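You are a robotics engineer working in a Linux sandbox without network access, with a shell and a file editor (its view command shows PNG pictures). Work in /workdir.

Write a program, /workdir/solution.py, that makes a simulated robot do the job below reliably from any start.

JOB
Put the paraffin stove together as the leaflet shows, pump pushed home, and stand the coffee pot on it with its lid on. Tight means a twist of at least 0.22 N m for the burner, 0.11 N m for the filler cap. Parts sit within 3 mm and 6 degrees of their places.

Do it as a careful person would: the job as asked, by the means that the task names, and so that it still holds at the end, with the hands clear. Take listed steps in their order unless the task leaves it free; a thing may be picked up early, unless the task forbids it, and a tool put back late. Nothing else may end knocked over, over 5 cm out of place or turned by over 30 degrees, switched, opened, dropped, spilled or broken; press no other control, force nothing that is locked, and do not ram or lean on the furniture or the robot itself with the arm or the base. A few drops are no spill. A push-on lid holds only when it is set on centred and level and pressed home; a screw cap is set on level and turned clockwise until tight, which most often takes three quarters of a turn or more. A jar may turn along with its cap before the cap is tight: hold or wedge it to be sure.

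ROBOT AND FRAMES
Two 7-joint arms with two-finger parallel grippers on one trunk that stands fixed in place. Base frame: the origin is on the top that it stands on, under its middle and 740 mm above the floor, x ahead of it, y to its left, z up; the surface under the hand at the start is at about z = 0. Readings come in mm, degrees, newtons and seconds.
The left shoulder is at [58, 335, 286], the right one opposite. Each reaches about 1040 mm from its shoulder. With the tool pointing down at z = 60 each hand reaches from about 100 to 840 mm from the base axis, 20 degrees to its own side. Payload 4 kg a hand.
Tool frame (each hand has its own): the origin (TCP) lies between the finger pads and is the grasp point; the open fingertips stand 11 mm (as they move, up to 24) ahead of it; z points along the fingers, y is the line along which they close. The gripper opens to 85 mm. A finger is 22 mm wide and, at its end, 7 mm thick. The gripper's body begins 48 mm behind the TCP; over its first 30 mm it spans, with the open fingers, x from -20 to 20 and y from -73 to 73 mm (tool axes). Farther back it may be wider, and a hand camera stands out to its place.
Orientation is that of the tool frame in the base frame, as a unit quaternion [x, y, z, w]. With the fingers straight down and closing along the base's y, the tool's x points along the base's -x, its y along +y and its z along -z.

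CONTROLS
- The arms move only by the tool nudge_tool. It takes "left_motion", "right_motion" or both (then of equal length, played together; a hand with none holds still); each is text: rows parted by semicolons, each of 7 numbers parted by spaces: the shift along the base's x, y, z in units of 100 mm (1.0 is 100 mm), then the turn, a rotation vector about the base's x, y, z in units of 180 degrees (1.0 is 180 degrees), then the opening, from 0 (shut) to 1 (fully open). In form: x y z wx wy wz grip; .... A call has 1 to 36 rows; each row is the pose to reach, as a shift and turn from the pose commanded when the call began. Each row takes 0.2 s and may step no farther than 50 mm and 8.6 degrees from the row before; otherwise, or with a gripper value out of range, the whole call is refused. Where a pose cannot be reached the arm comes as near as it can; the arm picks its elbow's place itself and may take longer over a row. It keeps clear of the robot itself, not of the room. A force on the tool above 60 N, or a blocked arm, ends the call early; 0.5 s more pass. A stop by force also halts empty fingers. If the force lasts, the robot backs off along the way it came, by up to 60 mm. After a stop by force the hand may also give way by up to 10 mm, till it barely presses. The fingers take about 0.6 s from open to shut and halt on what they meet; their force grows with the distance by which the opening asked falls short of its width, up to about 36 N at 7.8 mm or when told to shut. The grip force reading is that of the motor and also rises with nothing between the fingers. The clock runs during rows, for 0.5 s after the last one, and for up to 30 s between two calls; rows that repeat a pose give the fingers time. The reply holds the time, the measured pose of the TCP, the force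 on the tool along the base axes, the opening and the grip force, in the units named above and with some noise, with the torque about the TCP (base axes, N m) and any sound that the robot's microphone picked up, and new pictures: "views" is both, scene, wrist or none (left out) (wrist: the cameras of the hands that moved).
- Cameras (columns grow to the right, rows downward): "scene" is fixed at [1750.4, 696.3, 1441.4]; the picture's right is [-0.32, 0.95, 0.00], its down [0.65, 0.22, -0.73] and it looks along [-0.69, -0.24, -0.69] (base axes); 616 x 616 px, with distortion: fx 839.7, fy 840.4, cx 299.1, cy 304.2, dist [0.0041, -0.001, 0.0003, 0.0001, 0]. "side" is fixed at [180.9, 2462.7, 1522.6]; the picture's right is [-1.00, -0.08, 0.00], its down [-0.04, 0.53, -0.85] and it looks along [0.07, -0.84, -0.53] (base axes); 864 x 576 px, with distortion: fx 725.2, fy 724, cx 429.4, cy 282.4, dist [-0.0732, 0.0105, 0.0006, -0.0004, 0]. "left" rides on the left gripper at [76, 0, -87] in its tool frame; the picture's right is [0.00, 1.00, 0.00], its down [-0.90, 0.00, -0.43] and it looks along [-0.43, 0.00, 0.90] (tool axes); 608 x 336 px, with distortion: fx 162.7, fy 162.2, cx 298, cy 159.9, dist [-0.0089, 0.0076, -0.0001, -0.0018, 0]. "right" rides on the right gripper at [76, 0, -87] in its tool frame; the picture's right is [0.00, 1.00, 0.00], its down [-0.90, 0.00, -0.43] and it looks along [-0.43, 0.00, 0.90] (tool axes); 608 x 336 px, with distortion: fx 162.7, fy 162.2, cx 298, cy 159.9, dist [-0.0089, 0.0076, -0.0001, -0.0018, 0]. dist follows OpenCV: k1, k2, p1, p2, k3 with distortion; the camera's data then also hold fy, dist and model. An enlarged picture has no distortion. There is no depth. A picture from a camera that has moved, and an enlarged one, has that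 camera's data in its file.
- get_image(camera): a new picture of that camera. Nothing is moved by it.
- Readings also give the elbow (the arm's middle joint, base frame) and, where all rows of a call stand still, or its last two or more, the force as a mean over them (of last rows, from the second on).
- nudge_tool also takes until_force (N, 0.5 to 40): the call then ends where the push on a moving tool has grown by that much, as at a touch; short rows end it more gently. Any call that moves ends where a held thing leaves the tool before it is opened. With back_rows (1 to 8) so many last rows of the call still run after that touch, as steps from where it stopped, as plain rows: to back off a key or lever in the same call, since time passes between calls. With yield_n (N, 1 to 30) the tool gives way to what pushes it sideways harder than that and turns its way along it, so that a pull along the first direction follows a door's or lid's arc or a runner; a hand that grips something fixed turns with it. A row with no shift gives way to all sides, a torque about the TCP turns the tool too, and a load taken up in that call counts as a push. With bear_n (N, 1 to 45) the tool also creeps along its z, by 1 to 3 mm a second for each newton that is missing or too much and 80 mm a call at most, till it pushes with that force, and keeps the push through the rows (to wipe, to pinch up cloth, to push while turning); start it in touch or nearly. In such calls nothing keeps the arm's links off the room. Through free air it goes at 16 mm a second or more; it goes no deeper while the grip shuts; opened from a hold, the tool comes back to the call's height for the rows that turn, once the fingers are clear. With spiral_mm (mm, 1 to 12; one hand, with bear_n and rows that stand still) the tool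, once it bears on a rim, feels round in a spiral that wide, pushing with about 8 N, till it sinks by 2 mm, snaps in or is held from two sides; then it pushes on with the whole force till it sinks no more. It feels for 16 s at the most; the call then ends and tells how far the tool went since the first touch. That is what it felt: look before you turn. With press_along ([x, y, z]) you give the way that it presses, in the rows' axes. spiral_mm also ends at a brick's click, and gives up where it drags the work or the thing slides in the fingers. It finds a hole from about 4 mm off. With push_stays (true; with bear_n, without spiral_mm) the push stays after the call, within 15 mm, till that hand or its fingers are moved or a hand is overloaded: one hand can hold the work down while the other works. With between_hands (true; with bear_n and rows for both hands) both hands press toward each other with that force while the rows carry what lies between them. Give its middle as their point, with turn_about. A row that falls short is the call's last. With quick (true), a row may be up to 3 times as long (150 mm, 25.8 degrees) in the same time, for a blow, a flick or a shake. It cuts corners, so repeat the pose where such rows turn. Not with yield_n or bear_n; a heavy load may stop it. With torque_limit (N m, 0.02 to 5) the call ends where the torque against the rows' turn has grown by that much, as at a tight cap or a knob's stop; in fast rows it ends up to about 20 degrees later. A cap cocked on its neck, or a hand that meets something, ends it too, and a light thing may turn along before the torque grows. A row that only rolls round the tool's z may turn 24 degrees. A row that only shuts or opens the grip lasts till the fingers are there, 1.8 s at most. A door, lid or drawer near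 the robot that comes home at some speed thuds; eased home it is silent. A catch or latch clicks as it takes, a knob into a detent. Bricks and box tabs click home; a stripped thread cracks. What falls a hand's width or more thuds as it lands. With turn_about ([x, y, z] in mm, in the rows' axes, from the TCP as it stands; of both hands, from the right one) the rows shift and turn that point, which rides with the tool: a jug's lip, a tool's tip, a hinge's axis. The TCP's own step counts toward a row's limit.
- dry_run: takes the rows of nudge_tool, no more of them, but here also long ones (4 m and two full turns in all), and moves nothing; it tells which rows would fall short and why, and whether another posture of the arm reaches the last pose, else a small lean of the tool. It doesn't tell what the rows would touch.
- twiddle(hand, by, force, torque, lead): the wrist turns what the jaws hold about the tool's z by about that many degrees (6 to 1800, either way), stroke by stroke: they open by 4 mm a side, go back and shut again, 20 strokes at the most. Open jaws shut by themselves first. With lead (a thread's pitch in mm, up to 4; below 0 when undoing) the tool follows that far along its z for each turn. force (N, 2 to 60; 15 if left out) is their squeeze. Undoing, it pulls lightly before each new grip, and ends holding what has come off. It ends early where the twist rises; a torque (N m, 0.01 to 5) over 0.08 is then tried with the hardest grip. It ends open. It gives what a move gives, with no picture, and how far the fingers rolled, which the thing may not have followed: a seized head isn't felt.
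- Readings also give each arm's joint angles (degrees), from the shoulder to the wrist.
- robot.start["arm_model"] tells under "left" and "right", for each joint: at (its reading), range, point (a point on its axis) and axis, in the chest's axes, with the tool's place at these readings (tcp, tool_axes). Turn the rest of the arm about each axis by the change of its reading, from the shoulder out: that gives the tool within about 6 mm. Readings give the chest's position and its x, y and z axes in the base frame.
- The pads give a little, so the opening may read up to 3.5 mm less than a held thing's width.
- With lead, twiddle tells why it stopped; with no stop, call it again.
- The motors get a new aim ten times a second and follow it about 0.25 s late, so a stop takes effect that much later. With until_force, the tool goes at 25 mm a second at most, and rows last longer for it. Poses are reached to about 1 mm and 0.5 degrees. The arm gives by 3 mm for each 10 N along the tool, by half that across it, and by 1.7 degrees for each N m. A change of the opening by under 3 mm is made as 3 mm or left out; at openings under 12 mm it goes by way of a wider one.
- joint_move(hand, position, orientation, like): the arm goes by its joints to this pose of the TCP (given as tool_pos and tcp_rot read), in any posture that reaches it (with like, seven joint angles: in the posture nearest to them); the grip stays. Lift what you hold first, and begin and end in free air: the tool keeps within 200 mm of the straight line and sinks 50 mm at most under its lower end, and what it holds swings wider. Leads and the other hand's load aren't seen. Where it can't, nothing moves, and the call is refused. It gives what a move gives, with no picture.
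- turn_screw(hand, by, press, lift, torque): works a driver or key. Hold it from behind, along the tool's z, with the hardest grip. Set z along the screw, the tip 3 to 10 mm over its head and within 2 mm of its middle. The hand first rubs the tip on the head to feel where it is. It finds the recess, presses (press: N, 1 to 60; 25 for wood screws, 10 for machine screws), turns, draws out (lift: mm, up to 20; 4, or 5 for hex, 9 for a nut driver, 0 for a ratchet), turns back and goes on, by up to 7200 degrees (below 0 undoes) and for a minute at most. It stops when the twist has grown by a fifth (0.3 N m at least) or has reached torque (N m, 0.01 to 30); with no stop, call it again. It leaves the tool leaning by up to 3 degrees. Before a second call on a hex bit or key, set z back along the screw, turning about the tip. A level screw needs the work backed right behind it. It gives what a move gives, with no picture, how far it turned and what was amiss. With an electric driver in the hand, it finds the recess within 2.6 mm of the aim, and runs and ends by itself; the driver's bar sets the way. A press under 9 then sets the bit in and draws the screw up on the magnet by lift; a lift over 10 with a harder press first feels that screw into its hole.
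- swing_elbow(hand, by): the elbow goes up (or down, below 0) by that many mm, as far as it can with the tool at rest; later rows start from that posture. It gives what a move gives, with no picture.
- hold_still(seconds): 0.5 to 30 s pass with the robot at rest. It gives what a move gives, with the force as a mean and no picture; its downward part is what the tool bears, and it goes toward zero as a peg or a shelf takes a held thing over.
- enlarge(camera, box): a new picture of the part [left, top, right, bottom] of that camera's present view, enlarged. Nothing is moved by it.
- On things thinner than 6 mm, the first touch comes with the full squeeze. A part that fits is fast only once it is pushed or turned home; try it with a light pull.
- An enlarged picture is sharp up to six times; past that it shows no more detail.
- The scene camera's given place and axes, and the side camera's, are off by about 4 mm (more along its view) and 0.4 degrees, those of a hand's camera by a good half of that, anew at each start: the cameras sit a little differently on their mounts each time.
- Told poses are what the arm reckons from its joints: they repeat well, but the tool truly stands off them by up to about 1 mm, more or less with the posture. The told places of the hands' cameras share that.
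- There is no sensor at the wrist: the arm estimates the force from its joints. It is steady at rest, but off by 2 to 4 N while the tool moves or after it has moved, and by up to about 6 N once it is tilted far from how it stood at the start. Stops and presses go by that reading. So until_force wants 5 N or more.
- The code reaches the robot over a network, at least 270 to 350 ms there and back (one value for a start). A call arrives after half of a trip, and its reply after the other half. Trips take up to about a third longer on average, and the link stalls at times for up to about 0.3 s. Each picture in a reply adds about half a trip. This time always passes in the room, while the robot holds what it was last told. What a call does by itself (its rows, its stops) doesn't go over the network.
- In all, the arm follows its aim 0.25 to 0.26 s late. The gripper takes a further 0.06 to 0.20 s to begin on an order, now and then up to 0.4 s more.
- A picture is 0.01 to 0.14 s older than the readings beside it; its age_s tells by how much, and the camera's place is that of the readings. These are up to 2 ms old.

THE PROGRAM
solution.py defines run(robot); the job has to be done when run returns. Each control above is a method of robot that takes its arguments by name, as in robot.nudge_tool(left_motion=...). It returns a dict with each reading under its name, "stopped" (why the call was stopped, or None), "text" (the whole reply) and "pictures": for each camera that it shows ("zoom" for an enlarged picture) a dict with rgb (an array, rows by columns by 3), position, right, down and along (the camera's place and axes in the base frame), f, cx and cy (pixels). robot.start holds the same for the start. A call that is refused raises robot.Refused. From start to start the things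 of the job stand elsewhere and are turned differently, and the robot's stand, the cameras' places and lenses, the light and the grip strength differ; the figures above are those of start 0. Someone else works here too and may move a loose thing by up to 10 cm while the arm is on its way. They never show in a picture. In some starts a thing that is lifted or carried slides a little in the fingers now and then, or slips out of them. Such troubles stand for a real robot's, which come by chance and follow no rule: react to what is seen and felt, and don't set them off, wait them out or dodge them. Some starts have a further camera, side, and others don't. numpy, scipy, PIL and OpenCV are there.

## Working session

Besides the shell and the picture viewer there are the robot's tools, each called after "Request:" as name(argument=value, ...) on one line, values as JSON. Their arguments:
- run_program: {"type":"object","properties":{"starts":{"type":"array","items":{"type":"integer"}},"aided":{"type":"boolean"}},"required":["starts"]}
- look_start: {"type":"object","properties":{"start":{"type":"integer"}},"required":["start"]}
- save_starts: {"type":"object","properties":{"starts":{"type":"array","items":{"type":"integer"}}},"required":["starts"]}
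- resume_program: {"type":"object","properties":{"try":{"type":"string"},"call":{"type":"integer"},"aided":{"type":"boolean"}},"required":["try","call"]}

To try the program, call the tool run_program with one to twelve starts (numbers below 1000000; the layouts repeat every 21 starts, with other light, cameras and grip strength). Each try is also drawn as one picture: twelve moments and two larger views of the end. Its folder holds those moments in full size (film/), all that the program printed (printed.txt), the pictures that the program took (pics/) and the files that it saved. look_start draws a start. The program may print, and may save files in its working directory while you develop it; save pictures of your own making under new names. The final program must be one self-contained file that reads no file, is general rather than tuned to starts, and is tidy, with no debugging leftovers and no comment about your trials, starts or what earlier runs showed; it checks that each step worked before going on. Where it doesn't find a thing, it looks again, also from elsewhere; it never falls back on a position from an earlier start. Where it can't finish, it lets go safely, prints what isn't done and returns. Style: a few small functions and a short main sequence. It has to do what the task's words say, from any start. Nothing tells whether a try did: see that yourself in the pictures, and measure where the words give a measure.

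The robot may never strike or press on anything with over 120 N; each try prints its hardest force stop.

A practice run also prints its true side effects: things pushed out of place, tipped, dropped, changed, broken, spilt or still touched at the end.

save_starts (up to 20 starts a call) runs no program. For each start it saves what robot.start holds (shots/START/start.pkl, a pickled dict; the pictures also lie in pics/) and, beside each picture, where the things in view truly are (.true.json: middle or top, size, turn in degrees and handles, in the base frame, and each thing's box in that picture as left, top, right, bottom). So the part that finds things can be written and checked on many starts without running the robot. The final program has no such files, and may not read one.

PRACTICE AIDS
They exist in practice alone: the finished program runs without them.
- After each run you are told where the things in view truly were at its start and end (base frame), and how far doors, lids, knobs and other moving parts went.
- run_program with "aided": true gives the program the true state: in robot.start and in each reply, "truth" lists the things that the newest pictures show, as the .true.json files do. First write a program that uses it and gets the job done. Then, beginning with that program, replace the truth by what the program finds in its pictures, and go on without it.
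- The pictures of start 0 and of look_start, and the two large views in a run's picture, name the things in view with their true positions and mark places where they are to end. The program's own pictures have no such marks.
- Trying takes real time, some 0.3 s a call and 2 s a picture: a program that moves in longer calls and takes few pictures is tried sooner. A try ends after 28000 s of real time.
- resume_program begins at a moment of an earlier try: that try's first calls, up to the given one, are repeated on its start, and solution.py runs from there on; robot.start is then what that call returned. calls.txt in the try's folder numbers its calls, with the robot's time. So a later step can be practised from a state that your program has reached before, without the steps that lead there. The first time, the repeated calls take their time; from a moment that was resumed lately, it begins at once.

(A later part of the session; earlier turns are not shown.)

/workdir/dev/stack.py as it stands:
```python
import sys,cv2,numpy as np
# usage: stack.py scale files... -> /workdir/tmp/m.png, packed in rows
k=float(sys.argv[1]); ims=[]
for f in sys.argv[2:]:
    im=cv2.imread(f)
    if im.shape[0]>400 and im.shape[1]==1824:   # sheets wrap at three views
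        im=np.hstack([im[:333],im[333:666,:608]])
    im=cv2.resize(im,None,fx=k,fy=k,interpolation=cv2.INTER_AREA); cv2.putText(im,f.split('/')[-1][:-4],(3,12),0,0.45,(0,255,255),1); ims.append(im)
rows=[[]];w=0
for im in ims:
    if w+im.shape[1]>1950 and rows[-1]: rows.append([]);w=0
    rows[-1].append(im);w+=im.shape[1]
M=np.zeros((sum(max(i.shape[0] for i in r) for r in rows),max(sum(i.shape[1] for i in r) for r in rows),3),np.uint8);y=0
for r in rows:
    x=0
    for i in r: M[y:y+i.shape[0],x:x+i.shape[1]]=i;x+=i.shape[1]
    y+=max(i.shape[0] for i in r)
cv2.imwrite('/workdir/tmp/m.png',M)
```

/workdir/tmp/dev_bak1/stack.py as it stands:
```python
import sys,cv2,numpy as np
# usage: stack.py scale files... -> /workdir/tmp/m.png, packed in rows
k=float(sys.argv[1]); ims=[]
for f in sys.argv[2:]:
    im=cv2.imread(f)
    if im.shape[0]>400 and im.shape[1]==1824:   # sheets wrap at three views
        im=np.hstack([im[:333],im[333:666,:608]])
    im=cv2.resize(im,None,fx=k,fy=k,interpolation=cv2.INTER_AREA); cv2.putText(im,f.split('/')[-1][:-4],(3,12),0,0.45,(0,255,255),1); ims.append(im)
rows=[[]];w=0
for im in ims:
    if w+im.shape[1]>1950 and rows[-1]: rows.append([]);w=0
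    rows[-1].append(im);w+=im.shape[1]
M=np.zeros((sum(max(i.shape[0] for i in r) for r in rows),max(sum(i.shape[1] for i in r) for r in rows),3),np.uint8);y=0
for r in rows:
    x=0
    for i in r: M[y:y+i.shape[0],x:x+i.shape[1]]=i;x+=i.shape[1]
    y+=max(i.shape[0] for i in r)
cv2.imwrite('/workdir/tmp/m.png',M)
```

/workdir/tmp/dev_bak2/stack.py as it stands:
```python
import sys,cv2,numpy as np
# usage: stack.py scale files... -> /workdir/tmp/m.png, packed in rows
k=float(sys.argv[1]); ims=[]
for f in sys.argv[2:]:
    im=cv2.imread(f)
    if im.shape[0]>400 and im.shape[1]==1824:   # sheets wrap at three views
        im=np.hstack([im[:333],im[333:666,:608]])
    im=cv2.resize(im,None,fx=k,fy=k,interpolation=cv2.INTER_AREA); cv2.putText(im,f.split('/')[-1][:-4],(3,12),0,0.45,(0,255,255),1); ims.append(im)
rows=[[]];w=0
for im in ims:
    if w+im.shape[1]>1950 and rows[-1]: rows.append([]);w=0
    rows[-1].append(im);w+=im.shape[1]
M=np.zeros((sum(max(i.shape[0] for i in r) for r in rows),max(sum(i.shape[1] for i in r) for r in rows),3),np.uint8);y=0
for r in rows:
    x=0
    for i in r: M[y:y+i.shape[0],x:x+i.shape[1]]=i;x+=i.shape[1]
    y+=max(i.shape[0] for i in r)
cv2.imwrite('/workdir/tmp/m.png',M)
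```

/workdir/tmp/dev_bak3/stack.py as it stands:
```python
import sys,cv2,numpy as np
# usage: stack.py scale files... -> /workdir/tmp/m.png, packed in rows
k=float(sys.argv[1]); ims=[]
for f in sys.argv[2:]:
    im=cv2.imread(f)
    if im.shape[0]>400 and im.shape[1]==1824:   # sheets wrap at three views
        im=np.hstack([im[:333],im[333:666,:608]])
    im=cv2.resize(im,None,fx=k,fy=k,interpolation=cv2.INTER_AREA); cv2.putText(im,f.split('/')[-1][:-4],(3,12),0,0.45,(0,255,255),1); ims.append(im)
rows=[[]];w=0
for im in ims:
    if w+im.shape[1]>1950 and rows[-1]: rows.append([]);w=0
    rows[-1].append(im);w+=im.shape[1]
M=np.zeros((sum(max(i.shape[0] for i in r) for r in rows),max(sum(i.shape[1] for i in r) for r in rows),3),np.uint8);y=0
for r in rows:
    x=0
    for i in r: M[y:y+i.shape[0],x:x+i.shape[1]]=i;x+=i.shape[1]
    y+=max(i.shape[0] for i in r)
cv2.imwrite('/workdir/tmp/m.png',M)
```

Request:
run_program(starts=[85,66,67,68,69,71,95,55,70])

```text
start 85: the program ran to its end; ended at 1892 s after 791 calls; force stops 0; side effects: none; picture: runs/026_start85/film.png
truly, at the start (base frame, mm): stove tank middle [235.0, 149.0, 52.0], turned 179.0 degrees; pump plunger middle [219.0, -72.0, 20.0], turned -16.0 degrees; spirit cup middle [355.0, -134.0, 7.0], turned 160.0 degrees; small burner cap middle [292.0, -38.0, 10.0], turned 137.0 degrees; large burner cap middle [481.0, 29.0, 14.0], turned 154.0 degrees; stove leg middle [466.0, 297.0, 99.0], turned -167.0 degrees; stove leg middle [455.0, 346.0, 99.0], turned -167.0 degrees; stove leg middle [443.0, 394.0, 99.0], turned -167.0 degrees; pot ring middle [202.0, 508.0, 5.0], turned 1.0 degrees; copper coffee pot middle [329.0, -312.0, 46.0], turned 16.0 degrees; coffee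 pot lid middle [419.0, 137.0, 21.0], turned -71.0 degrees; filler cap middle [420.0, 543.0, 9.0], turned -49.0 degrees; burner middle [340.0, 566.0, 20.0], turned 90.0 degrees; leg stand middle [449.0, 344.0, 23.0], turned -77.0 degrees; pump rest middle [220.0, -71.0, 11.0], turned -107.0 degrees; stove leaflet middle [665.0, -41.0, 133.0], turned -89.0 degrees
truly, at the end (base frame, mm): stove tank middle [276.0, 80.0, 52.0], turned 0.0 degrees; pump plunger middle [353.0, 79.0, 38.0], turned 90.0 degrees; spirit cup middle [279.0, 80.0, 97.0], turned -17.0 degrees; small burner cap middle [279.0, 80.0, 147.0], turned 136.0 degrees; large burner cap middle [279.0, 80.0, 151.0], turned 75.0 degrees; stove leg middle [311.0, 24.0, 102.0], turned -60.0 degrees; stove leg middle [215.0, 81.0, 102.0], turned 180.0 degrees; stove leg middle [312.0, 136.0, 102.0], turned 60.0 degrees; pot ring middle [280.0, 80.0, 181.0], turned 15.0 degrees; copper coffee pot middle [279.0, 79.0, 232.0], turned 0.0 degrees; coffee pot lid middle [279.0, 80.0, 287.0], turned -175.0 degrees; filler cap middle [255.0, 34.0, 87.0], turned -128.0 degrees; burner middle [279.0, 80.0, 122.0], turned -49.0 degrees
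Trying again: the left hand found no clear way.
Trying again: the pot is not where it was.
The stove is put together and the pot stands on it with its lid on.

start 66: the program ran to its end; ended at 1928 s after 758 calls; force stops 0; side effects: none; picture: runs/026_start66/film.png
truly, at the start (base frame, mm): stove tank middle [405.0, 116.0, 52.0], turned 56.0 degrees; pump plunger middle [570.0, 292.0, 20.0], turned 136.0 degrees; spirit cup middle [604.0, 91.0, 7.0], turned 93.0 degrees; small burner cap middle [417.0, 340.0, 10.0], turned -95.0 degrees; large burner cap middle [296.0, 333.0, 14.0], turned 124.0 degrees; stove leg middle [114.0, 182.0, 99.0], turned -38.0 degrees; stove leg middle [83.0, 143.0, 99.0], turned -38.0 degrees; stove leg middle [52.0, 104.0, 99.0], turned -38.0 degrees; pot ring middle [135.0, -186.0, 5.0], turned -132.0 degrees; copper coffee pot middle [695.0, 488.0, 46.0], turned 7.0 degrees; coffee pot lid middle [448.0, 433.0, 21.0], turned 30.0 degrees; filler cap middle [6.0, 201.0, 9.0], turned -111.0 degrees; burner middle [153.0, -5.0, 20.0], turned -76.0 degrees; stove leaflet middle [270.0, 541.0, 133.0], turned 50.0 degrees; burner peg middle [290.0, 0.0, 12.0], turned 45.0 degrees; leg stand middle [88.0, 140.0, 23.0], turned 52.0 degrees
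truly, at the end (base frame, mm): stove tank middle [418.0, 120.0, 52.0], turned 1.0 degrees; pump plunger middle [495.0, 121.0, 38.0], turned -89.0 degrees; spirit cup middle [421.0, 120.0, 97.0], turned 26.0 degrees; small burner cap middle [421.0, 120.0, 147.0], turned 48.0 degrees; large burner cap middle [421.0, 120.0, 151.0], turned -49.0 degrees; stove leg middle [453.0, 64.0, 102.0], turned -59.0 degrees; stove leg middle [355.0, 119.0, 102.0], turned -179.0 degrees; stove leg middle [452.0, 176.0, 102.0], turned 61.0 degrees; pot ring middle [420.0, 119.0, 181.0], turned -127.0 degrees; copper coffee pot middle [421.0, 120.0, 232.0], turned 0.0 degrees; coffee pot lid middle [421.0, 120.0, 287.0], turned -73.0 degrees; filler cap middle [397.0, 74.0, 87.0], turned 163.0 degrees; burner middle [421.0, 120.0, 122.0], turned 143.0 degrees
The stove is put together and the pot stands on it with its lid on.

start 67: the program ran to its end; ended at 1883 s after 749 calls; force stops 0; side effects: none; picture: runs/026_start67/film.png
truly, at the start (base frame, mm): stove tank middle [509.0, 225.0, 52.0], turned 137.0 degrees; pump plunger middle [628.0, 360.0, 20.0], turned 132.0 degrees; spirit cup middle [202.0, 266.0, 7.0], turned -6.0 degrees; small burner cap middle [763.0, 314.0, 10.0], turned 103.0 degrees; large burner cap middle [618.0, 133.0, 14.0], turned 63.0 degrees; stove leg middle [213.0, 93.0, 99.0], turned -36.0 degrees; stove leg middle [183.0, 52.0, 99.0], turned -36.0 degrees; stove leg middle [154.0, 11.0, 99.0], turned -36.0 degrees; pot ring middle [269.0, -177.0, 5.0], turned -16.0 degrees; copper coffee pot middle [612.0, 560.0, 46.0], turned 88.0 degrees; coffee pot lid middle [375.0, 378.0, 21.0], turned -19.0 degrees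; filler cap middle [67.0, 82.0, 9.0], turned 92.0 degrees; burner middle [236.0, -148.0, 30.0], turned 86.0 degrees; burner peg middle [361.0, 71.0, 12.0], turned 45.0 degrees; leg stand middle [188.0, 49.0, 23.0], turned 54.0 degrees; stove leaflet middle [284.0, 596.0, 133.0], turned 46.0 degrees
truly, at the end (base frame, mm): stove tank middle [418.0, -40.0, 52.0], turned -1.0 degrees; pump plunger middle [495.0, -41.0, 38.0], turned 89.0 degrees; spirit cup middle [420.0, -40.0, 97.0], turned 89.0 degrees; small burner cap middle [420.0, -40.0, 147.0], turned 34.0 degrees; large burner cap middle [420.0, -40.0, 151.0], turned 80.0 degrees; stove leg middle [452.0, -96.0, 102.0], turned -61.0 degrees; stove leg middle [355.0, -39.0, 102.0], turned 179.0 degrees; stove leg middle [453.0, 16.0, 102.0], turned 59.0 degrees; pot ring middle [420.0, -40.0, 181.0], turned 68.0 degrees; copper coffee pot middle [638.0, 558.0, 46.0], turned 88.0 degrees; coffee pot lid middle [375.0, 378.0, 21.0], turned -19.0 degrees; filler cap middle [396.0, -86.0, 87.0], turned 58.0 degrees; burner middle [420.0, -40.0, 122.0], turned 126.0 degrees; pump rest middle [626.0, 360.0, 11.0], turned 41.0 degrees; stove leaflet middle [284.0, 596.0, 133.0], turned 46.0 degrees; burner peg middle [361.0, 71.0, 12.0], turned 45.0 degrees
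Trying again: the pot can't be made out in the fingers.
Trying again: the pot can't be made out in the fingers.
Trying again: the pot can't be made out in the fingers.
Trying again: the pot can't be made out in the fingers.
Trying again: the pot can't be made out in the fingers.
Trying again: the pot can't be made out in the fingers.
Stopped: the pot could not be fitted. Not fitted: pot, lid.

start 68: the program ran to its end; ended at 1836 s after 714 calls; force stops 0; side effects: none; picture: runs/026_start68/film.png
truly, at the start (base frame, mm): stove tank middle [373.0, 171.0, 52.0], turned -142.0 degrees; pump plunger middle [206.0, 34.0, 20.0], turned -63.0 degrees; spirit cup middle [426.0, 11.0, 7.0], turned 35.0 degrees; small burner cap middle [80.0, 159.0, 10.0], turned 108.0 degrees; large burner cap middle [185.0, 134.0, 14.0], turned -105.0 degrees; stove leg middle [566.0, 199.0, 99.0], turned 130.0 degrees; stove leg middle [604.0, 231.0, 99.0], turned 130.0 degrees; stove leg middle [643.0, 263.0, 99.0], turned 130.0 degrees; pot ring middle [681.0, 469.0, 5.0], turned -111.0 degrees; copper coffee pot middle [86.0, -143.0, 46.0], turned 139.0 degrees; coffee pot lid middle [238.0, -95.0, 21.0], turned 48.0 degrees; filler cap middle [546.0, 60.0, 9.0], turned 98.0 degrees; burner middle [753.0, 361.0, 20.0], turned -121.0 degrees; burner peg middle [417.0, 354.0, 12.0], turned -135.0 degrees; pump rest middle [208.0, 34.0, 11.0], turned -154.0 degrees; stove leaflet middle [443.0, -227.0, 133.0], turned -140.0 degrees
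truly, at the end (base frame, mm): stove tank middle [373.0, 172.0, 52.0], turned -142.0 degrees; pump plunger middle [312.0, 124.0, 38.0], turned -52.0 degrees; spirit cup middle [371.0, 171.0, 97.0], turned 80.0 degrees; small burner cap middle [371.0, 170.0, 147.0], turned -145.0 degrees; large burner cap middle [371.0, 170.0, 151.0], turned -65.0 degrees; stove leg middle [311.0, 194.0, 102.0], turned 158.0 degrees; stove leg middle [422.0, 210.0, 102.0], turned 38.0 degrees; stove leg middle [380.0, 106.0, 102.0], turned -82.0 degrees; pot ring middle [371.0, 170.0, 181.0], turned -121.0 degrees; copper coffee pot middle [370.0, 169.0, 232.0], turned -141.0 degrees; coffee pot lid middle [370.0, 171.0, 287.0], turned -109.0 degrees; filler cap middle [361.0, 221.0, 87.0], turned -156.0 degrees; burner middle [371.0, 170.0, 122.0], turned 174.0 degrees
The stove is put together and the pot stands on it with its lid on.

start 69: the program ran to its end; ended at 950 s after 370 calls; force stops 0; side effects: none; picture: runs/026_start69/film.png
truly, at the start (base frame, mm): stove tank middle [432.0, 141.0, 52.0], turned 143.0 degrees; pump plunger middle [97.0, 87.0, 20.0], turned -73.0 degrees; spirit cup middle [280.0, 80.0, 7.0], turned -147.0 degrees; small burner cap middle [157.0, 29.0, 10.0], turned 173.0 degrees; large burner cap middle [166.0, 240.0, 14.0], turned 50.0 degrees; stove leg middle [624.0, 224.0, 99.0], turned 164.0 degrees; stove leg middle [637.0, 273.0, 99.0], turned 164.0 degrees; stove leg middle [651.0, 321.0, 99.0], turned 164.0 degrees; pot ring middle [538.0, 510.0, 5.0], turned 86.0 degrees; copper coffee pot middle [145.0, -145.0, 46.0], turned -61.0 degrees; coffee pot lid middle [282.0, -68.0, 21.0], turned -131.0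 degrees; filler cap middle [231.0, 342.0, 9.0], turned 48.0 degrees; burner middle [291.0, 312.0, 20.0], turned 174.0 degrees; stove leaflet middle [498.0, -194.0, 133.0], turned -137.0 degrees; burner peg middle [417.0, 354.0, 12.0], turned -135.0 degrees; leg stand middle [632.0, 274.0, 23.0], turned -106.0 degrees
truly, at the end (base frame, mm): stove tank middle [433.0, 139.0, 52.0], turned 143.0 degrees; pump plunger middle [371.0, 186.0, 38.0], turned 53.0 degrees; spirit cup middle [280.0, 78.0, 7.0], turned -151.0 degrees; small burner cap middle [157.0, 29.0, 10.0], turned 173.0 degrees; large burner cap middle [166.0, 240.0, 14.0], turned 50.0 degrees; stove leg middle [624.0, 224.0, 99.0], turned 164.0 degrees; stove leg middle [637.0, 273.0, 99.0], turned 164.0 degrees; stove leg middle [651.0, 321.0, 99.0], turned 164.0 degrees; pot ring middle [538.0, 510.0, 5.0], turned 86.0 degrees; copper coffee pot middle [145.0, -145.0, 46.0], turned -61.0 degrees; coffee pot lid middle [282.0, -68.0, 21.0], turned -131.0 degrees; filler cap middle [478.0, 163.0, 87.0], turned 145.0 degrees; burner middle [291.0, 312.0, 20.0], turned 174.0 degrees
Trying again: the spirit cup slipped out of the fingers.
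Trying again: neither hand can take the spirit cup to its place.
Trying again: neither hand can take the spirit cup to its place.
Trying again: neither hand can take the spirit cup to its place.
Trying again: neither hand can take the spirit cup to its place.
Trying again: neither hand can take the spirit cup to its place.
Stopped: the spirit cup could not be fitted. Not fitted: spirit cup, burner, small cap, large cap, leg, leg, leg, ring, pot, lid.

start 71: the program ran to its end; ended at 1761 s after 729 calls; force stops 0; side effects: none; picture: runs/026_start71/film.png
truly, at the start (base frame, mm): stove tank middle [244.0, 237.0, 52.0], turned -161.0 degrees; pump plunger middle [330.0, 26.0, 20.0], turned 23.0 degrees; spirit cup middle [468.0, 223.0, 7.0], turned 114.0 degrees; small burner cap middle [252.0, -72.0, 10.0], turned -23.0 degrees; large burner cap middle [543.0, 273.0, 14.0], turned 88.0 degrees; stove leg middle [356.0, 431.0, 99.0], turned 153.0 degrees; stove leg middle [378.0, 475.0, 99.0], turned 153.0 degrees; stove leg middle [401.0, 520.0, 99.0], turned 153.0 degrees; pot ring middle [407.0, 714.0, 5.0], turned -174.0 degrees; copper coffee pot middle [443.0, -185.0, 46.0], turned -59.0 degrees; coffee pot lid middle [490.0, 50.0, 21.0], turned 29.0 degrees; filler cap middle [484.0, 441.0, 9.0], turned -123.0 degrees; burner middle [376.0, 601.0, 20.0], turned -39.0 degrees; stove leaflet middle [689.0, 107.0, 133.0], turned -91.0 degrees; pump rest middle [331.0, 27.0, 11.0], turned -68.0 degrees; leg stand middle [373.0, 478.0, 23.0], turned -117.0 degrees
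truly, at the end (base frame, mm): stove tank middle [157.0, 85.0, 52.0], turned -45.0 degrees; pump plunger middle [211.0, 29.0, 38.0], turned -135.0 degrees; spirit cup middle [158.0, 83.0, 97.0], turned -47.0 degrees; small burner cap middle [159.0, 83.0, 147.0], turned -144.0 degrees; large burner cap middle [159.0, 83.0, 151.0], turned 177.0 degrees; stove leg middle [356.0, 431.0, 99.0], turned 153.0 degrees; stove leg middle [378.0, 475.0, 99.0], turned 153.0 degrees; stove leg middle [409.0, 215.0, 7.0], turned 93.0 degrees; pot ring middle [407.0, 714.0, 5.0], turned -174.0 degrees; copper coffee pot middle [443.0, -185.0, 46.0], turned -59.0 degrees; coffee pot lid middle [490.0, 50.0, 21.0], turned 29.0 degrees; filler cap middle [109.0, 68.0, 87.0], turned -134.0 degrees; burner middle [159.0, 83.0, 122.0], turned -4.0 degrees
Trying again: the leg slipped out of the fingers.
Trying again: neither hand can take the leg to its place.
Trying again: neither hand can take the leg to its place.
Trying again: neither hand can take the leg to its place.
Trying again: neither hand can take the leg to its place.
Trying again: neither hand can take the leg to its place.
Stopped: the leg could not be fitted. Not fitted: leg, leg, leg, ring, pot, lid.

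start 95: the program ran to its end; ended at 1428 s after 541 calls; force stops 0; side effects: none; picture: runs/026_start95/film.png
truly, at the start (base frame, mm): stove tank middle [316.0, 2.0, 52.0], turned -110.0 degrees; pump plunger middle [276.0, -291.0, 20.0], turned -17.0 degrees; spirit cup middle [468.0, -157.0, 7.0], turned -98.0 degrees; small burner cap middle [468.0, -84.0, 10.0], turned -76.0 degrees; large burner cap middle [183.0, -205.0, 14.0], turned -45.0 degrees; stove leg middle [533.0, 116.0, 99.0], turned -157.0 degrees; stove leg middle [513.0, 162.0, 99.0], turned -157.0 degrees; stove leg middle [493.0, 208.0, 99.0], turned -157.0 degrees; pot ring middle [463.0, 440.0, 5.0], turned 139.0 degrees; copper coffee pot middle [311.0, -486.0, 46.0], turned -152.0 degrees; coffee pot lid middle [477.0, -260.0, 21.0], turned 94.0 degrees; filler cap middle [154.0, 103.0, 9.0], turned 3.0 degrees; burner middle [296.0, 300.0, 20.0], turned -178.0 degrees; stove leaflet middle [683.0, -245.0, 133.0], turned -93.0 degrees; leg stand middle [508.0, 160.0, 23.0], turned -67.0 degrees; pump rest middle [277.0, -291.0, 11.0], turned -108.0 degrees
truly, at the end (base frame, mm): stove tank middle [316.0, 4.0, 52.0], turned -111.0 degrees; pump plunger middle [290.0, -68.0, 38.0], turned -21.0 degrees; spirit cup middle [316.0, 1.0, 97.0], turned 109.0 degrees; small burner cap middle [316.0, 1.0, 147.0], turned -35.0 degrees; large burner cap middle [261.0, -137.0, 14.0], turned -150.0 degrees; stove leg middle [533.0, 116.0, 99.0], turned -157.0 degrees; stove leg middle [513.0, 162.0, 99.0], turned -157.0 degrees; stove leg middle [493.0, 208.0, 99.0], turned -157.0 degrees; pot ring middle [463.0, 440.0, 5.0], turned 139.0 degrees; copper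 coffee pot middle [311.0, -486.0, 46.0], turned -152.0 degrees; coffee pot lid middle [477.0, -260.0, 21.0], turned 94.0 degrees; filler cap middle [281.0, 40.0, 87.0], turned 81.0 degrees; burner middle [316.0, 1.0, 122.0], turned 48.0 degrees
Trying again: the large cap slipped out of the fingers.
Trying again: neither hand can take the large cap to its place.
Trying again: neither hand can take the large cap to its place.
Trying again: neither hand can take the large cap to its place.
Trying again: neither hand can take the large cap to its place.
Trying again: neither hand can take the large cap to its place.
Stopped: the large cap could not be fitted. Not fitted: large cap, leg, leg, leg, ring, pot, lid.

start 55: the program ran to its end; ended at 977 s after 363 calls; force stops 0; side effects: none; picture: runs/026_start55/film.png
truly, at the start (base frame, mm): stove tank middle [553.0, -9.0, 52.0], turned -18.0 degrees; pump plunger middle [823.0, -10.0, 20.0], turned 113.0 degrees; spirit cup middle [662.0, -253.0, 7.0], turned -145.0 degrees; small burner cap middle [732.0, -72.0, 10.0], turned 142.0 degrees; large burner cap middle [465.0, 163.0, 14.0], turned -70.0 degrees; stove leg middle [382.0, 123.0, 99.0], turned -91.0 degrees; stove leg middle [332.0, 124.0, 99.0], turned -91.0 degrees; stove leg middle [282.0, 125.0, 99.0], turned -91.0 degrees; pot ring middle [215.0, -82.0, 5.0], turned -93.0 degrees; copper coffee pot middle [1002.0, -1.0, 46.0], turned 78.0 degrees; coffee pot lid middle [750.0, 105.0, 21.0], turned -6.0 degrees; filler cap middle [657.0, -179.0, 9.0], turned -165.0 degrees; burner middle [740.0, -167.0, 20.0], turned -4.0 degrees; leg stand middle [332.0, 118.0, 23.0], turned -1.0 degrees; burner peg middle [405.0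, -105.0, 12.0], turned 0.0 degrees; stove leaflet middle [809.0, 304.0, 133.0], turned -9.0 degrees
truly, at the end (base frame, mm): stove tank middle [552.0, -8.0, 52.0], turned -18.0 degrees; pump plunger middle [625.0, -32.0, 38.0], turned -108.0 degrees; spirit cup middle [554.0, -8.0, 97.0], turned -50.0 degrees; small burner cap middle [732.0, -72.0, 10.0], turned 142.0 degrees; large burner cap middle [465.0, 163.0, 14.0], turned -70.0 degrees; stove leg middle [382.0, 123.0, 99.0], turned -91.0 degrees; stove leg middle [332.0, 124.0, 99.0], turned -91.0 degrees; stove leg middle [282.0, 125.0, 99.0], turned -91.0 degrees; pot ring middle [215.0, -82.0, 5.0], turned -93.0 degrees; copper coffee pot middle [1002.0, -1.0, 46.0], turned 78.0 degrees; coffee pot lid middle [750.0, 105.0, 21.0], turned -6.0 degrees; filler cap middle [518.0, -45.0, 87.0], turned -133.0 degrees; burner middle [739.0, -169.0, 20.0], turned -32.0 degrees
Trying again: the right hand found no clear way.
Trying again: the right hand found no clear way.
Trying again: the right hand found no clear way.
Trying again: the right hand found no clear way.
Trying again: the right hand found no clear way.
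Trying again: the right hand found no clear way.
Stopped: the burner could not be fitted. Not fitted: burner, small cap, large cap, leg, leg, leg, ring, pot, lid.

start 70: the program ran to its end; ended at 1851 s after 741 calls; force stops 0; side effects: none; picture: runs/026_start70/film.png
truly, at the start (base frame, mm): stove tank middle [377.0, 35.0, 52.0], turned -1.0 degrees; pump plunger middle [176.0, -182.0, 20.0], turned 31.0 degrees; spirit cup middle [202.0, -58.0, 7.0], turned 49.0 degrees; small burner cap middle [375.0, -110.0, 10.0], turned -164.0 degrees; large burner cap middle [159.0, 117.0, 14.0], turned 35.0 degrees; stove leg middle [485.0, 250.0, 99.0], turned -149.0 degrees; stove leg middle [459.0, 293.0, 99.0], turned -149.0 degrees; stove leg middle [433.0, 336.0, 99.0], turned -149.0 degrees; pot ring middle [344.0, 561.0, 5.0], turned -151.0 degrees; copper coffee pot middle [451.0, -338.0, 46.0], turned 104.0 degrees; coffee pot lid middle [488.0, -142.0, 21.0], turned 65.0 degrees; filler cap middle [219.0, 168.0, 9.0], turned 162.0 degrees; burner middle [201.0, 418.0, 20.0], turned 121.0 degrees; leg stand middle [454.0, 290.0, 23.0], turned -59.0 degrees; stove leaflet middle [684.0, -111.0, 133.0], turned -90.0 degrees; burner peg middle [245.0, 245.0, 12.0], turned -90.0 degrees
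truly, at the end (base frame, mm): stove tank middle [377.0, 35.0, 52.0], turned -2.0 degrees; pump plunger middle [454.0, 33.0, 38.0], turned 88.0 degrees; spirit cup middle [380.0, 35.0, 97.0], turned -25.0 degrees; small burner cap middle [380.0, 35.0, 147.0], turned -87.0 degrees; stove leg middle [410.0, -23.0, 102.0], turned -62.0 degrees; stove leg middle [315.0, 36.0, 102.0], turned 178.0 degrees; stove leg middle [414.0, 89.0, 102.0], turned 58.0 degrees; pot ring middle [382.0, 32.0, 181.0], turned -92.0 degrees; copper coffee pot middle [380.0, 32.0, 232.0], turned -1.0 degrees; coffee pot lid middle [380.0, 33.0, 287.0], turned 49.0 degrees; filler cap middle [354.0, -10.0, 87.0], turned 167.0 degrees; burner middle [379.0, 35.0, 122.0], turned 118.0 degrees
The stove is put together and the pot stands on it with its lid on.
```

```bash
cd /workdir; for r in 69 95 71; do echo "=== $r"; n=$(grep -n "FAILED" runs/026_start$r/log.txt | head -1 | cut -d: -f1); sed -n "$((n-7)),$((n+2))p" runs/026_start$r/log.txt | cut -c1-260; tail -n +$n runs/026_start$r/log.txt | grep -v "^#[0-9]" | head -12 | cut -c1-200; done
```

```text
=== 69
#294 t=792.0 nudge_tool  R p=[280.3, 79.5, 65.3] F=[-0.7, -0.1, 1.6] T=[0.05, -0.19, 0.15] w=70.8 g=0.1 
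#295 t=None enlarge {'camera': 'right', 'box': [218, 119, 379, 208]} 
   located spirit cup 0.74 [280.4   79.73   0.01] ypr [41.86 -0.    0.  ] moved [-0.11  0.01  0.2 ] ypr [0. 0. 0.] [0.74 0.74 0.23 0.29]
#296 t=793.6 nudge_tool  R p=[280.4, 79.3, 65.1] F=[-0.7, -0.2, 1.5] T=[0.06, -0.2, 0.14] w=70.8 g=0.1 
#297 t=796.3 nudge_tool {'until_force': 12} R p=[280.6, 79.4, 22.8] F=[0.0, -1.6, 1.3] T=[0.27, -0.08, 0.08] w=70.8 g=0.1 
#298 t=798.0 nudge_tool  R p=[280.6, 79.5, 23.1] F=[0.0, -1.8, 1.4] T=[0.28, -0.03, 0.07] w=49.9 g=20.2 
#299 t=800.1 nudge_tool  R p=[280.7, 79.2, 83.3] F=[-0.1, -1.7, -0.2] T=[0.23, -0.11, -0.18] w=24.4 g=2.6 stopped in row 7 (right hand): the held thing left the tool; the commanded pose is now the measured one
!!!! FAILED the spirit cup slipped out of the fingers
#300 t=801.5 nudge_tool  R p=[280.8, 79.3, 83.4] F=[-0.1, -1.6, -0.2] T=[0.21, -0.12, -0.17] w=44.9 g=0.1 
#301 t=803.5 nudge_tool  R p=[280.4, 78.9, 153.6] F=[0.8, -2.1, -0.2] T=[0.46, 0.04, -0.16] w=44.9 g=0.0 
!!!! FAILED the spirit cup slipped out of the fingers
detect spirit cup
   votes [2.43 0.09 0.04 0.01]
   located spirit cup 0.58 [280.72  77.97  13.69] ypr [  50.46   -0.   -180.  ] moved [-0.21  0.58 -0.  ] ypr [-0.16 -0.    0.  ] [0.58 0.58 0.28 0.28]
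###### spirit cup
plan spirit cup left inf grasp 0 first inf None
!!!! FAILED neither hand can take the spirit cup to its place
###### spirit cup
plan spirit cup left inf grasp 0 first inf None
!!!! FAILED neither hand can take the spirit cup to its place
###### spirit cup
plan spirit cup left inf grasp 0 first inf None
=== 95
   located large cap 0.69 [ 182.13 -204.98    0.14] ypr [88.06 -0.   -0.  ] moved [0.15 0.11 0.03] ypr [-0. -0. -0.] [0.69 0.69 0.18 0.2 ]
#459 t=1243.4 nudge_tool  L p=[182.2, -205.1, 76.8] F=[1.6, 0.3, 0.0] T=[0.21, 0.19, 0.08] w=59.2 g=0.1 
#460 t=1246.2 nudge_tool {'until_force': 12} L p=[182.2, -205.0, 34.4] F=[1.8, 0.7, -1.2] T=[0.03, 0.24, 0.18] w=59.2 g=0.1 
#461 t=1248.5 nudge_tool  L p=[182.1, -205.2, 34.7] F=[1.8, 0.4, -1.3] T=[0.06, 0.25, 0.21] w=39.2 g=33.8 
#462 t=1250.7 nudge_tool  L p=[182.2, -204.7, 95.6] F=[1.8, 0.7, 1.7] T=[0.09, 0.04, -0.07] w=39.2 g=33.7 
#463 t=1252.9 joint_move  L p=[184.0, -204.1, 230.4] F=[0.0, -1.2, -1.7] T=[0.05, -0.14, 0.16] w=39.2 g=34.3 q=[76, 36, -2, 70, 1, 74, -16] 
#464 t=1256.1 joint_move  L p=[246.3, -142.7, 233.8] F=[1.9, -0.5, 0.1] T=[0.08, 0.15, 0.16] w=0.0 g=23.7 q=[68, 30, 0, 80, 0, 70, -51] heard: thud | stopped (left hand): the held thing left the tool; the commanded pose is now the measured one
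!!!! FAILED the large cap slipped out of the fingers
#465 t=1257.3 nudge_tool  L p=[244.6, -143.4, 233.7] F=[-0.6, -1.6, 0.5] T=[0.18, -0.13, 0.14] w=20.0 g=0.1 
#466 t=1259.1 nudge_tool  L p=[244.0, -143.0, 303.8] F=[2.6, -0.1, 0.9] T=[0.15, 0.26, 0.02] w=20.0 g=0.1 
!!!! FAILED the large cap slipped out of the fingers
detect large cap
   votes [1.4  1.32 0.73 0.49]
   located large cap 0.33 [ 260.   -137.5    -0.01] ypr [-178.06   -0.     -0.  ] moved [-0.14 -2.88 -0.  ] ypr [-0.55  0.   -0.  ] [0.33 0.32 0.27 0.27]
   located large cap 0.45 [ 260.77 -136.67   28.  ] ypr [ 96.2  -0.  180. ] moved [ 0.45 -0.24  0.  ] ypr [-0.08  0.    0.  ] [0.45 0.45 0.36 0.44]
###### large cap
plan large cap left inf grasp 0 first inf None
!!!! FAILED neither hand can take the large cap to its place
###### large cap
plan large cap left inf grasp 0 first inf None
!!!! FAILED neither hand can take the large cap to its place
###### large cap
=== 71
   located leg 0.70 [374.91 533.86  17.72] ypr [153.48  -2.54  -0.3 ] moved [-0.59  0.39  0.17] ypr [ 0.09  0.19 -0.01] [0.7  0.69 0.59 0.56]
#584 t=1482.3 nudge_tool  L p=[384.8, 527.0, 224.9] F=[0.1, 0.2, -1.7] T=[-0.1, 0.26, 0.04] w=24.0 g=0.0 
#585 t=1484.9 nudge_tool {'until_force': 12} L p=[383.9, 527.3, 182.6] F=[-1.0, -0.9, -0.2] T=[0.08, -0.02, 0.19] w=24.0 g=0.0 
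#586 t=1486.3 nudge_tool  L p=[383.4, 528.3, 183.2] F=[-0.9, -1.2, 0.0] T=[0.1, 0.02, 0.11] w=4.1 g=17.4 
#587 t=1488.6 nudge_tool  L p=[383.8, 527.9, 243.0] F=[-1.5, -1.1, -2.3] T=[0.06, -0.07, -0.07] w=4.1 g=17.5 
#588 t=1491.5 joint_move  L p=[382.3, 528.2, 440.6] F=[0.0, 0.5, -2.0] T=[-0.17, 0.12, -0.08] w=4.1 g=17.2 q=[-29, 10, 1, 71, 2, 100, -123] 
#589 t=1494.2 joint_move  L p=[398.6, 301.6, 443.1] F=[-1.6, -0.6, -1.2] T=[-0.04, -0.04, -0.01] w=0.0 g=17.0 q=[7, 5, 1, 77, 2, 100, -98] heard: thud | stopped (left hand): the held thing left the tool; the commanded pose is now the measured one
!!!! FAILED the leg slipped out of the fingers
#590 t=1495.8 joint_move  L p=[398.6, 303.0, 500.3] F=[-1.5, -2.0, -2.8] T=[0.31, -0.06, -0.17] w=0.0 g=16.4 q=[7, 7, 1, 64, 2, 110, -97] 
#591 t=1496.9 joint_move  R p=[221.8, -612.9, 595.5] F=[0.3, 0.6, 0.1] T=[-0.16, 0.18, -0.22] w=67.5 g=0.0 q=[-57, -5, 3, 60, 0, 105, 0] 
!!!! FAILED the leg slipped out of the fingers
detect leg
   votes [0.28 0.28 0.27 0.21]
   located leg 0.09 [ 306.6  -394.46   16.81] ypr [-140.73   -1.76   -0.19] moved [-1.66  1.18 -1.1 ] ypr [ 2.42  1.24 -0.06] [0.09 0.11 0.1  0.1 ]
   located leg 0.20 [599.87  10.51  20.56] ypr [-85.71   2.13  -0.46] moved [-15.44  13.85   3.38] ypr [ 5.54  5.12 -0.17] [0.16 0.19 0.2  0.19]
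   located leg 0.23 [587.1  -66.03  38.42] ypr [-100.25  -22.91   -0.16] moved [38.05  1.67 18.46] ypr [ -9.61 -19.96  -0.7 ] [0.14 0.23 0.15 0.18]
detect leg
   votes [0.33 0.33 0.31 0.3 ]
   located leg 0.41 [815.22 482.    -2.28] ypr [ -0.17 -32.81 -88.92] moved [-0.2  31.67  9.84] ypr [-0.93 -0.17 12.44] [0.26 0.4  0.41 0.39]
   located leg 0.39 [817.4  859.21  -5.92] ypr [ -0.1  -30.4   88.28] moved [ -1.07 -15.36  10.45] ypr [1.39 0.32 1.13] [0.33 0.39 0.39 0.38]
   located leg 0.40 [815.33 728.68  -2.15] ypr [ -0.11 -32.68 -89.45] moved [-0.07 10.06 -5.4 ] ypr [-7.2  -0.06 -0.29] [0.36 0.4  0.39 0.4 ]
###### leg
```

```bash
cd /workdir && for r in 67 55 85; do echo "=== $r"; n=$(grep -n "FAILED" runs/026_start$r/log.txt | head -1 | cut -d: -f1); head -n $n runs/026_start$r/log.txt | grep "^plan" | tail -1; sed -n "$((n-9)),$((n+5))p" runs/026_start$r/log.txt | cut -c1-230; done
```

```text
=== 67
plan pot left 0.7 grasp 117 first 0.3 None
#688 t=1753.0 joint_move  L p=[418.2, -80.8, 313.2] F=[0.1, 2.4, -4.5] T=[-0.41, -0.03, -0.1] w=4.1 g=37.5 q=[39, 23, -1, 80, -16, 64, -35] 
#689 t=1755.8 joint_move  R p=[412.1, -423.0, 389.9] F=[-1.3, -0.2, -1.6] T=[0.19, -0.21, -0.03] w=24.0 g=0.0 q=[-38, 10, 1, 88, -29, 93, -19] 
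#690 t=1758.3 joint_move  R p=[419.3, -179.5, 287.9] F=[0.6, -0.1, -0.5] T=[0.12, -0.06, -0.05] w=24.0 g=0.0 q=[-20, 26, 0, 115, -59, 82, -37] 
#691 t=None enlarge {'camera': 'left', 'box': [0, 25, 527, 316]} 
#692 t=None enlarge {'camera': 'left', 'box': [66, 49, 360, 211]} 
#693 t=None enlarge {'camera': 'right', 'box': [205, 108, 390, 211]} 
#694 t=None enlarge {'camera': 'right', 'box': [74, 0, 502, 236]} 
   located tank 0.53 [419.69 -39.64  -0.37] ypr [-0.48  0.   -0.  ] moved [-0.08  0.29 -0.1 ] ypr [ 0.05 -0.   -0.  ] [0.53 0.53 0.41 0.34]
   located pot 0.23 [409.97 -45.78 214.42] ypr [-2.99 10.32 -0.48] moved [ -9.35  -6.15 -12.99] ypr [-2.65 10.39 -0.4 ] [0.13 0.2  0.2  0.23]
!!!! FAILED the pot can't be made out in the fingers
#695 t=1767.6 nudge_tool  L p=[418.7, -81.4, 343.2] F=[0.8, 1.7, -6.1] T=[-0.48, 0.14, -0.1] w=4.1 g=36.9 
###### pot
#696 t=1770.2 joint_move  R p=[412.1, -427.4, 392.2] F=[1.3, 0.6, -1.5] T=[0.11, 0.03, 0.03] w=24.0 g=0.0 q=[-38, 10, 3, 87, -30, 94, -18] 
#697 t=1772.8 joint_move  R p=[223.2, -613.2, 594.3] F=[0.3, 2.8, -1.5] T=[-0.36, -0.05, -0.04] w=24.0 g=0.1 q=[-58, -5, 2, 60, 0, 105, 0] 
#698 t=1774.2 joint_move  L p=[418.7, -81.2, 313.6] F=[0.2, 0.9, -4.9] T=[-0.26, 0.1, -0.05] w=4.1 g=36.7 q=[39, 23, -2, 80, -16, 64, -35] 
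=== 55
plan burner right 7.7 grasp 1 first 2.1 [360. -20.   0.] ypr [0. 0. 0.]
#332 t=913.9 nudge_tool  R p=[681.8, -163.4, 55.6] F=[1.5, 0.4, 2.2] T=[0.0, 0.59, -0.23] w=67.2 g=0.1 
#333 t=None enlarge {'camera': 'right', 'box': [219, 120, 374, 205]} 
   located burner 0.68 [ 766.49 -169.      8.77] ypr [-98.35  10.13  67.33] moved [-0.13  0.17 -0.07] ypr [0.07 0.   0.13] [0.68 0.68 0.68 0.68]
#334 t=915.7 nudge_tool  R p=[681.6, -163.2, 56.1] F=[1.8, 0.1, 2.0] T=[0.08, 0.58, -0.2] w=67.2 g=0.1 
#335 t=918.4 nudge_tool {'until_force': 12} R p=[716.7, -165.1, 32.1] F=[2.0, 0.3, 1.8] T=[-0.09, 0.41, -0.13] w=67.2 g=0.0 
#336 t=920.3 nudge_tool  R p=[716.6, -164.9, 32.6] F=[2.3, 0.4, 1.7] T=[-0.06, 0.44, -0.16] w=47.6 g=38.8 
#337 t=922.8 nudge_tool  R p=[716.9, -165.2, 92.6] F=[2.1, 1.0, 0.2] T=[-0.18, 0.45, -0.33] w=47.6 g=38.0 
#338 t=925.7 joint_move  R p=[716.7, -165.5, 230.8] F=[2.5, -0.3, -0.4] T=[-0.09, 0.35, -0.2] w=47.6 g=38.6 q=[26, 33, 2, 105, -68, -24, 48] 
#339 joint_move REFUSED it found no way there; nothing moved
!!!! FAILED the right hand found no clear way
#340 t=928.3 nudge_tool  R p=[716.8, -165.3, 260.8] F=[2.3, 0.5, -1.5] T=[-0.07, 0.31, -0.19] w=47.6 g=38.8 
###### burner
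#341 t=930.2 joint_move  R p=[714.0, -157.2, 257.2] F=[2.5, 0.3, -0.8] T=[-0.12, 0.22, -0.06] w=47.6 g=38.6 q=[25, 30, 1, 103, -78, -21, 59] 
#342 joint_move REFUSED it found no way there; nothing moved
!!!! FAILED the right hand found no clear way
=== 85
plan burner left 6.9 grasp 0 first 4.6 None
#351 t=945.0 nudge_tool  L p=[340.5, 475.4, 55.2] F=[0.5, -3.7, -2.5] T=[0.48, -0.07, -0.2] w=67.3 g=0.0 
#352 t=946.1 nudge_tool  L p=[340.2, 501.6, 44.2] F=[0.4, -2.8, 0.1] T=[0.01, -0.1, -0.28] w=67.3 g=0.0 
#353 t=None enlarge {'camera': 'left', 'box': [220, 122, 377, 209]} 
   located burner 0.70 [339.72 591.46   8.22] ypr [ 4.27 -9.09 67.73] moved [-0.23 -0.11  0.29] ypr [-0.1   0.01 -0.13] [0.7 0.7 0.7 0.7]
#354 t=947.8 nudge_tool  L p=[340.3, 501.1, 44.3] F=[0.6, -2.8, 0.1] T=[0.01, -0.09, -0.26] w=67.3 g=0.1 
#355 t=950.5 nudge_tool {'until_force': 12} L p=[340.3, 540.1, 28.8] F=[1.5, -3.0, -0.8] T=[0.16, 0.0, -0.13] w=67.3 g=0.0 
#356 t=952.2 nudge_tool  L p=[339.9, 539.9, 28.9] F=[1.3, -2.8, -1.0] T=[0.17, -0.03, -0.09] w=47.1 g=39.6 
#357 t=954.2 nudge_tool  L p=[339.9, 540.2, 88.9] F=[0.9, -1.8, -3.4] T=[0.18, -0.05, -0.26] w=47.1 g=39.8 
#358 joint_move REFUSED it found no way there; nothing moved
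!!!! FAILED the left hand found no clear way
#359 t=957.7 nudge_tool  L p=[339.9, 540.3, 118.5] F=[1.4, -2.1, -3.9] T=[0.35, 0.11, -0.2] w=47.1 g=39.6 
###### burner
#360 t=965.5 joint_move  L p=[331.8, 357.2, 127.1] F=[0.6, -0.6, -2.8] T=[0.06, -0.04, -0.14] w=47.1 g=39.6 q=[33, 31, 2, 126, 38, 58, 68] 
#361 t=972.1 joint_move  L p=[278.4, 80.0, 199.2] F=[0.9, 1.2, -2.3] T=[-0.09, -0.03, -0.12] w=47.1 g=39.7 q=[48, 11, 0, 116, 0, 53, -23] 
#362 t=974.9 joint_move  R p=[374.3, -374.9, 432.2] F=[-0.3, 0.7, 1.9] T=[-0.11, -0.09, -0.03] w=30.4 g=0.0 q=[-33, -6, -1, 94, -24, 88, -32] 
```

```bash
cd /workdir && ls runs/026_start69/fit* | tail -2; ls runs/026_start95/fit* | tail -3; ls runs/026_start67/fit*pot* | head -8; python3 dev/stack.py 0.75 $(ls runs/026_start69/fit* | tail -1) $(ls runs/026_start95/fit* | tail -1) ; cat runs/026_start95/printed.txt | tail -3; ls runs/026_start95 | grep -v fit
```

```text
runs/026_start69/fit035_spirit_cup.jpg
runs/026_start69/fits.pkl
runs/026_start95/fit058_large_cap.jpg
runs/026_start95/fit059_large_cap.jpg
runs/026_start95/fits.pkl
runs/026_start67/fit004_pot.jpg
runs/026_start67/fit102_pot.jpg
runs/026_start67/fit103_pot.jpg
runs/026_start67/fit105_pot.jpg
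runs/026_start67/fit107_pot.jpg
runs/026_start67/fit109_pot.jpg
runs/026_start67/fit111_pot.jpg
runs/026_start67/fit113_pot.jpg
Trying again: neither hand can take the large cap to its place.
Trying again: neither hand can take the large cap to its place.
Stopped: the large cap could not be fitted. Not fitted: large cap, leg, leg, leg, ring, pot, lid.
calls.txt
film
film.png
log.txt
pics
printed.txt
solution.pyTraceback (most recent call last):
  File "/workdir/dev/stack.py", line 6, in <module>
    if im.shape[0]>400 and im.shape[1]==1824:   # sheets wrap at three views
       ^^^^^^^^
AttributeError: 'NoneType' object has no attribute 'shape'
```

View /workdir/tmp/m.png

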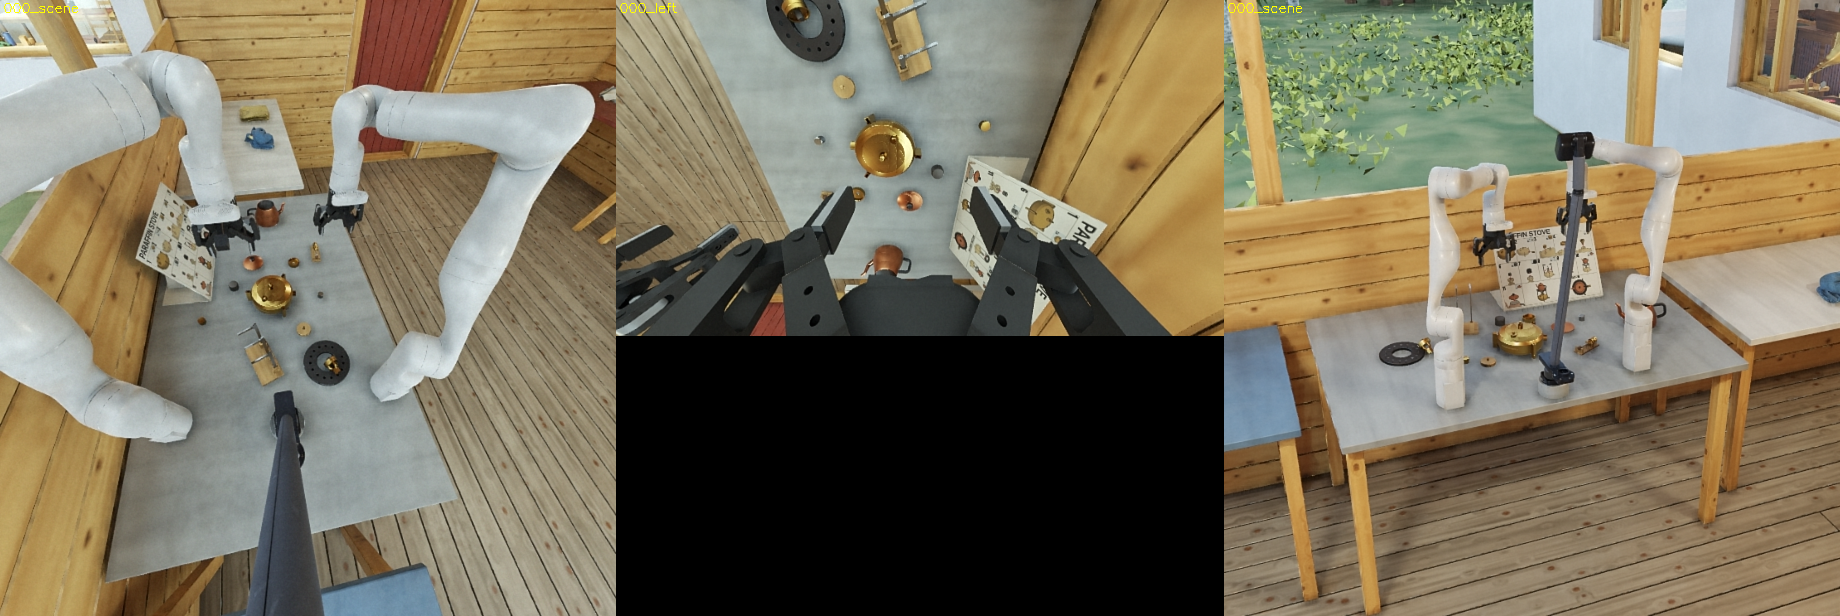

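```bash
cd /workdir && python3 dev/stack.py 0.8 runs/026_start69/fit035_spirit_cup.jpg runs/026_start95/fit059_large_cap.jpg runs/026_start67/fit105_pot.jpg
```

```text
(no output)
```

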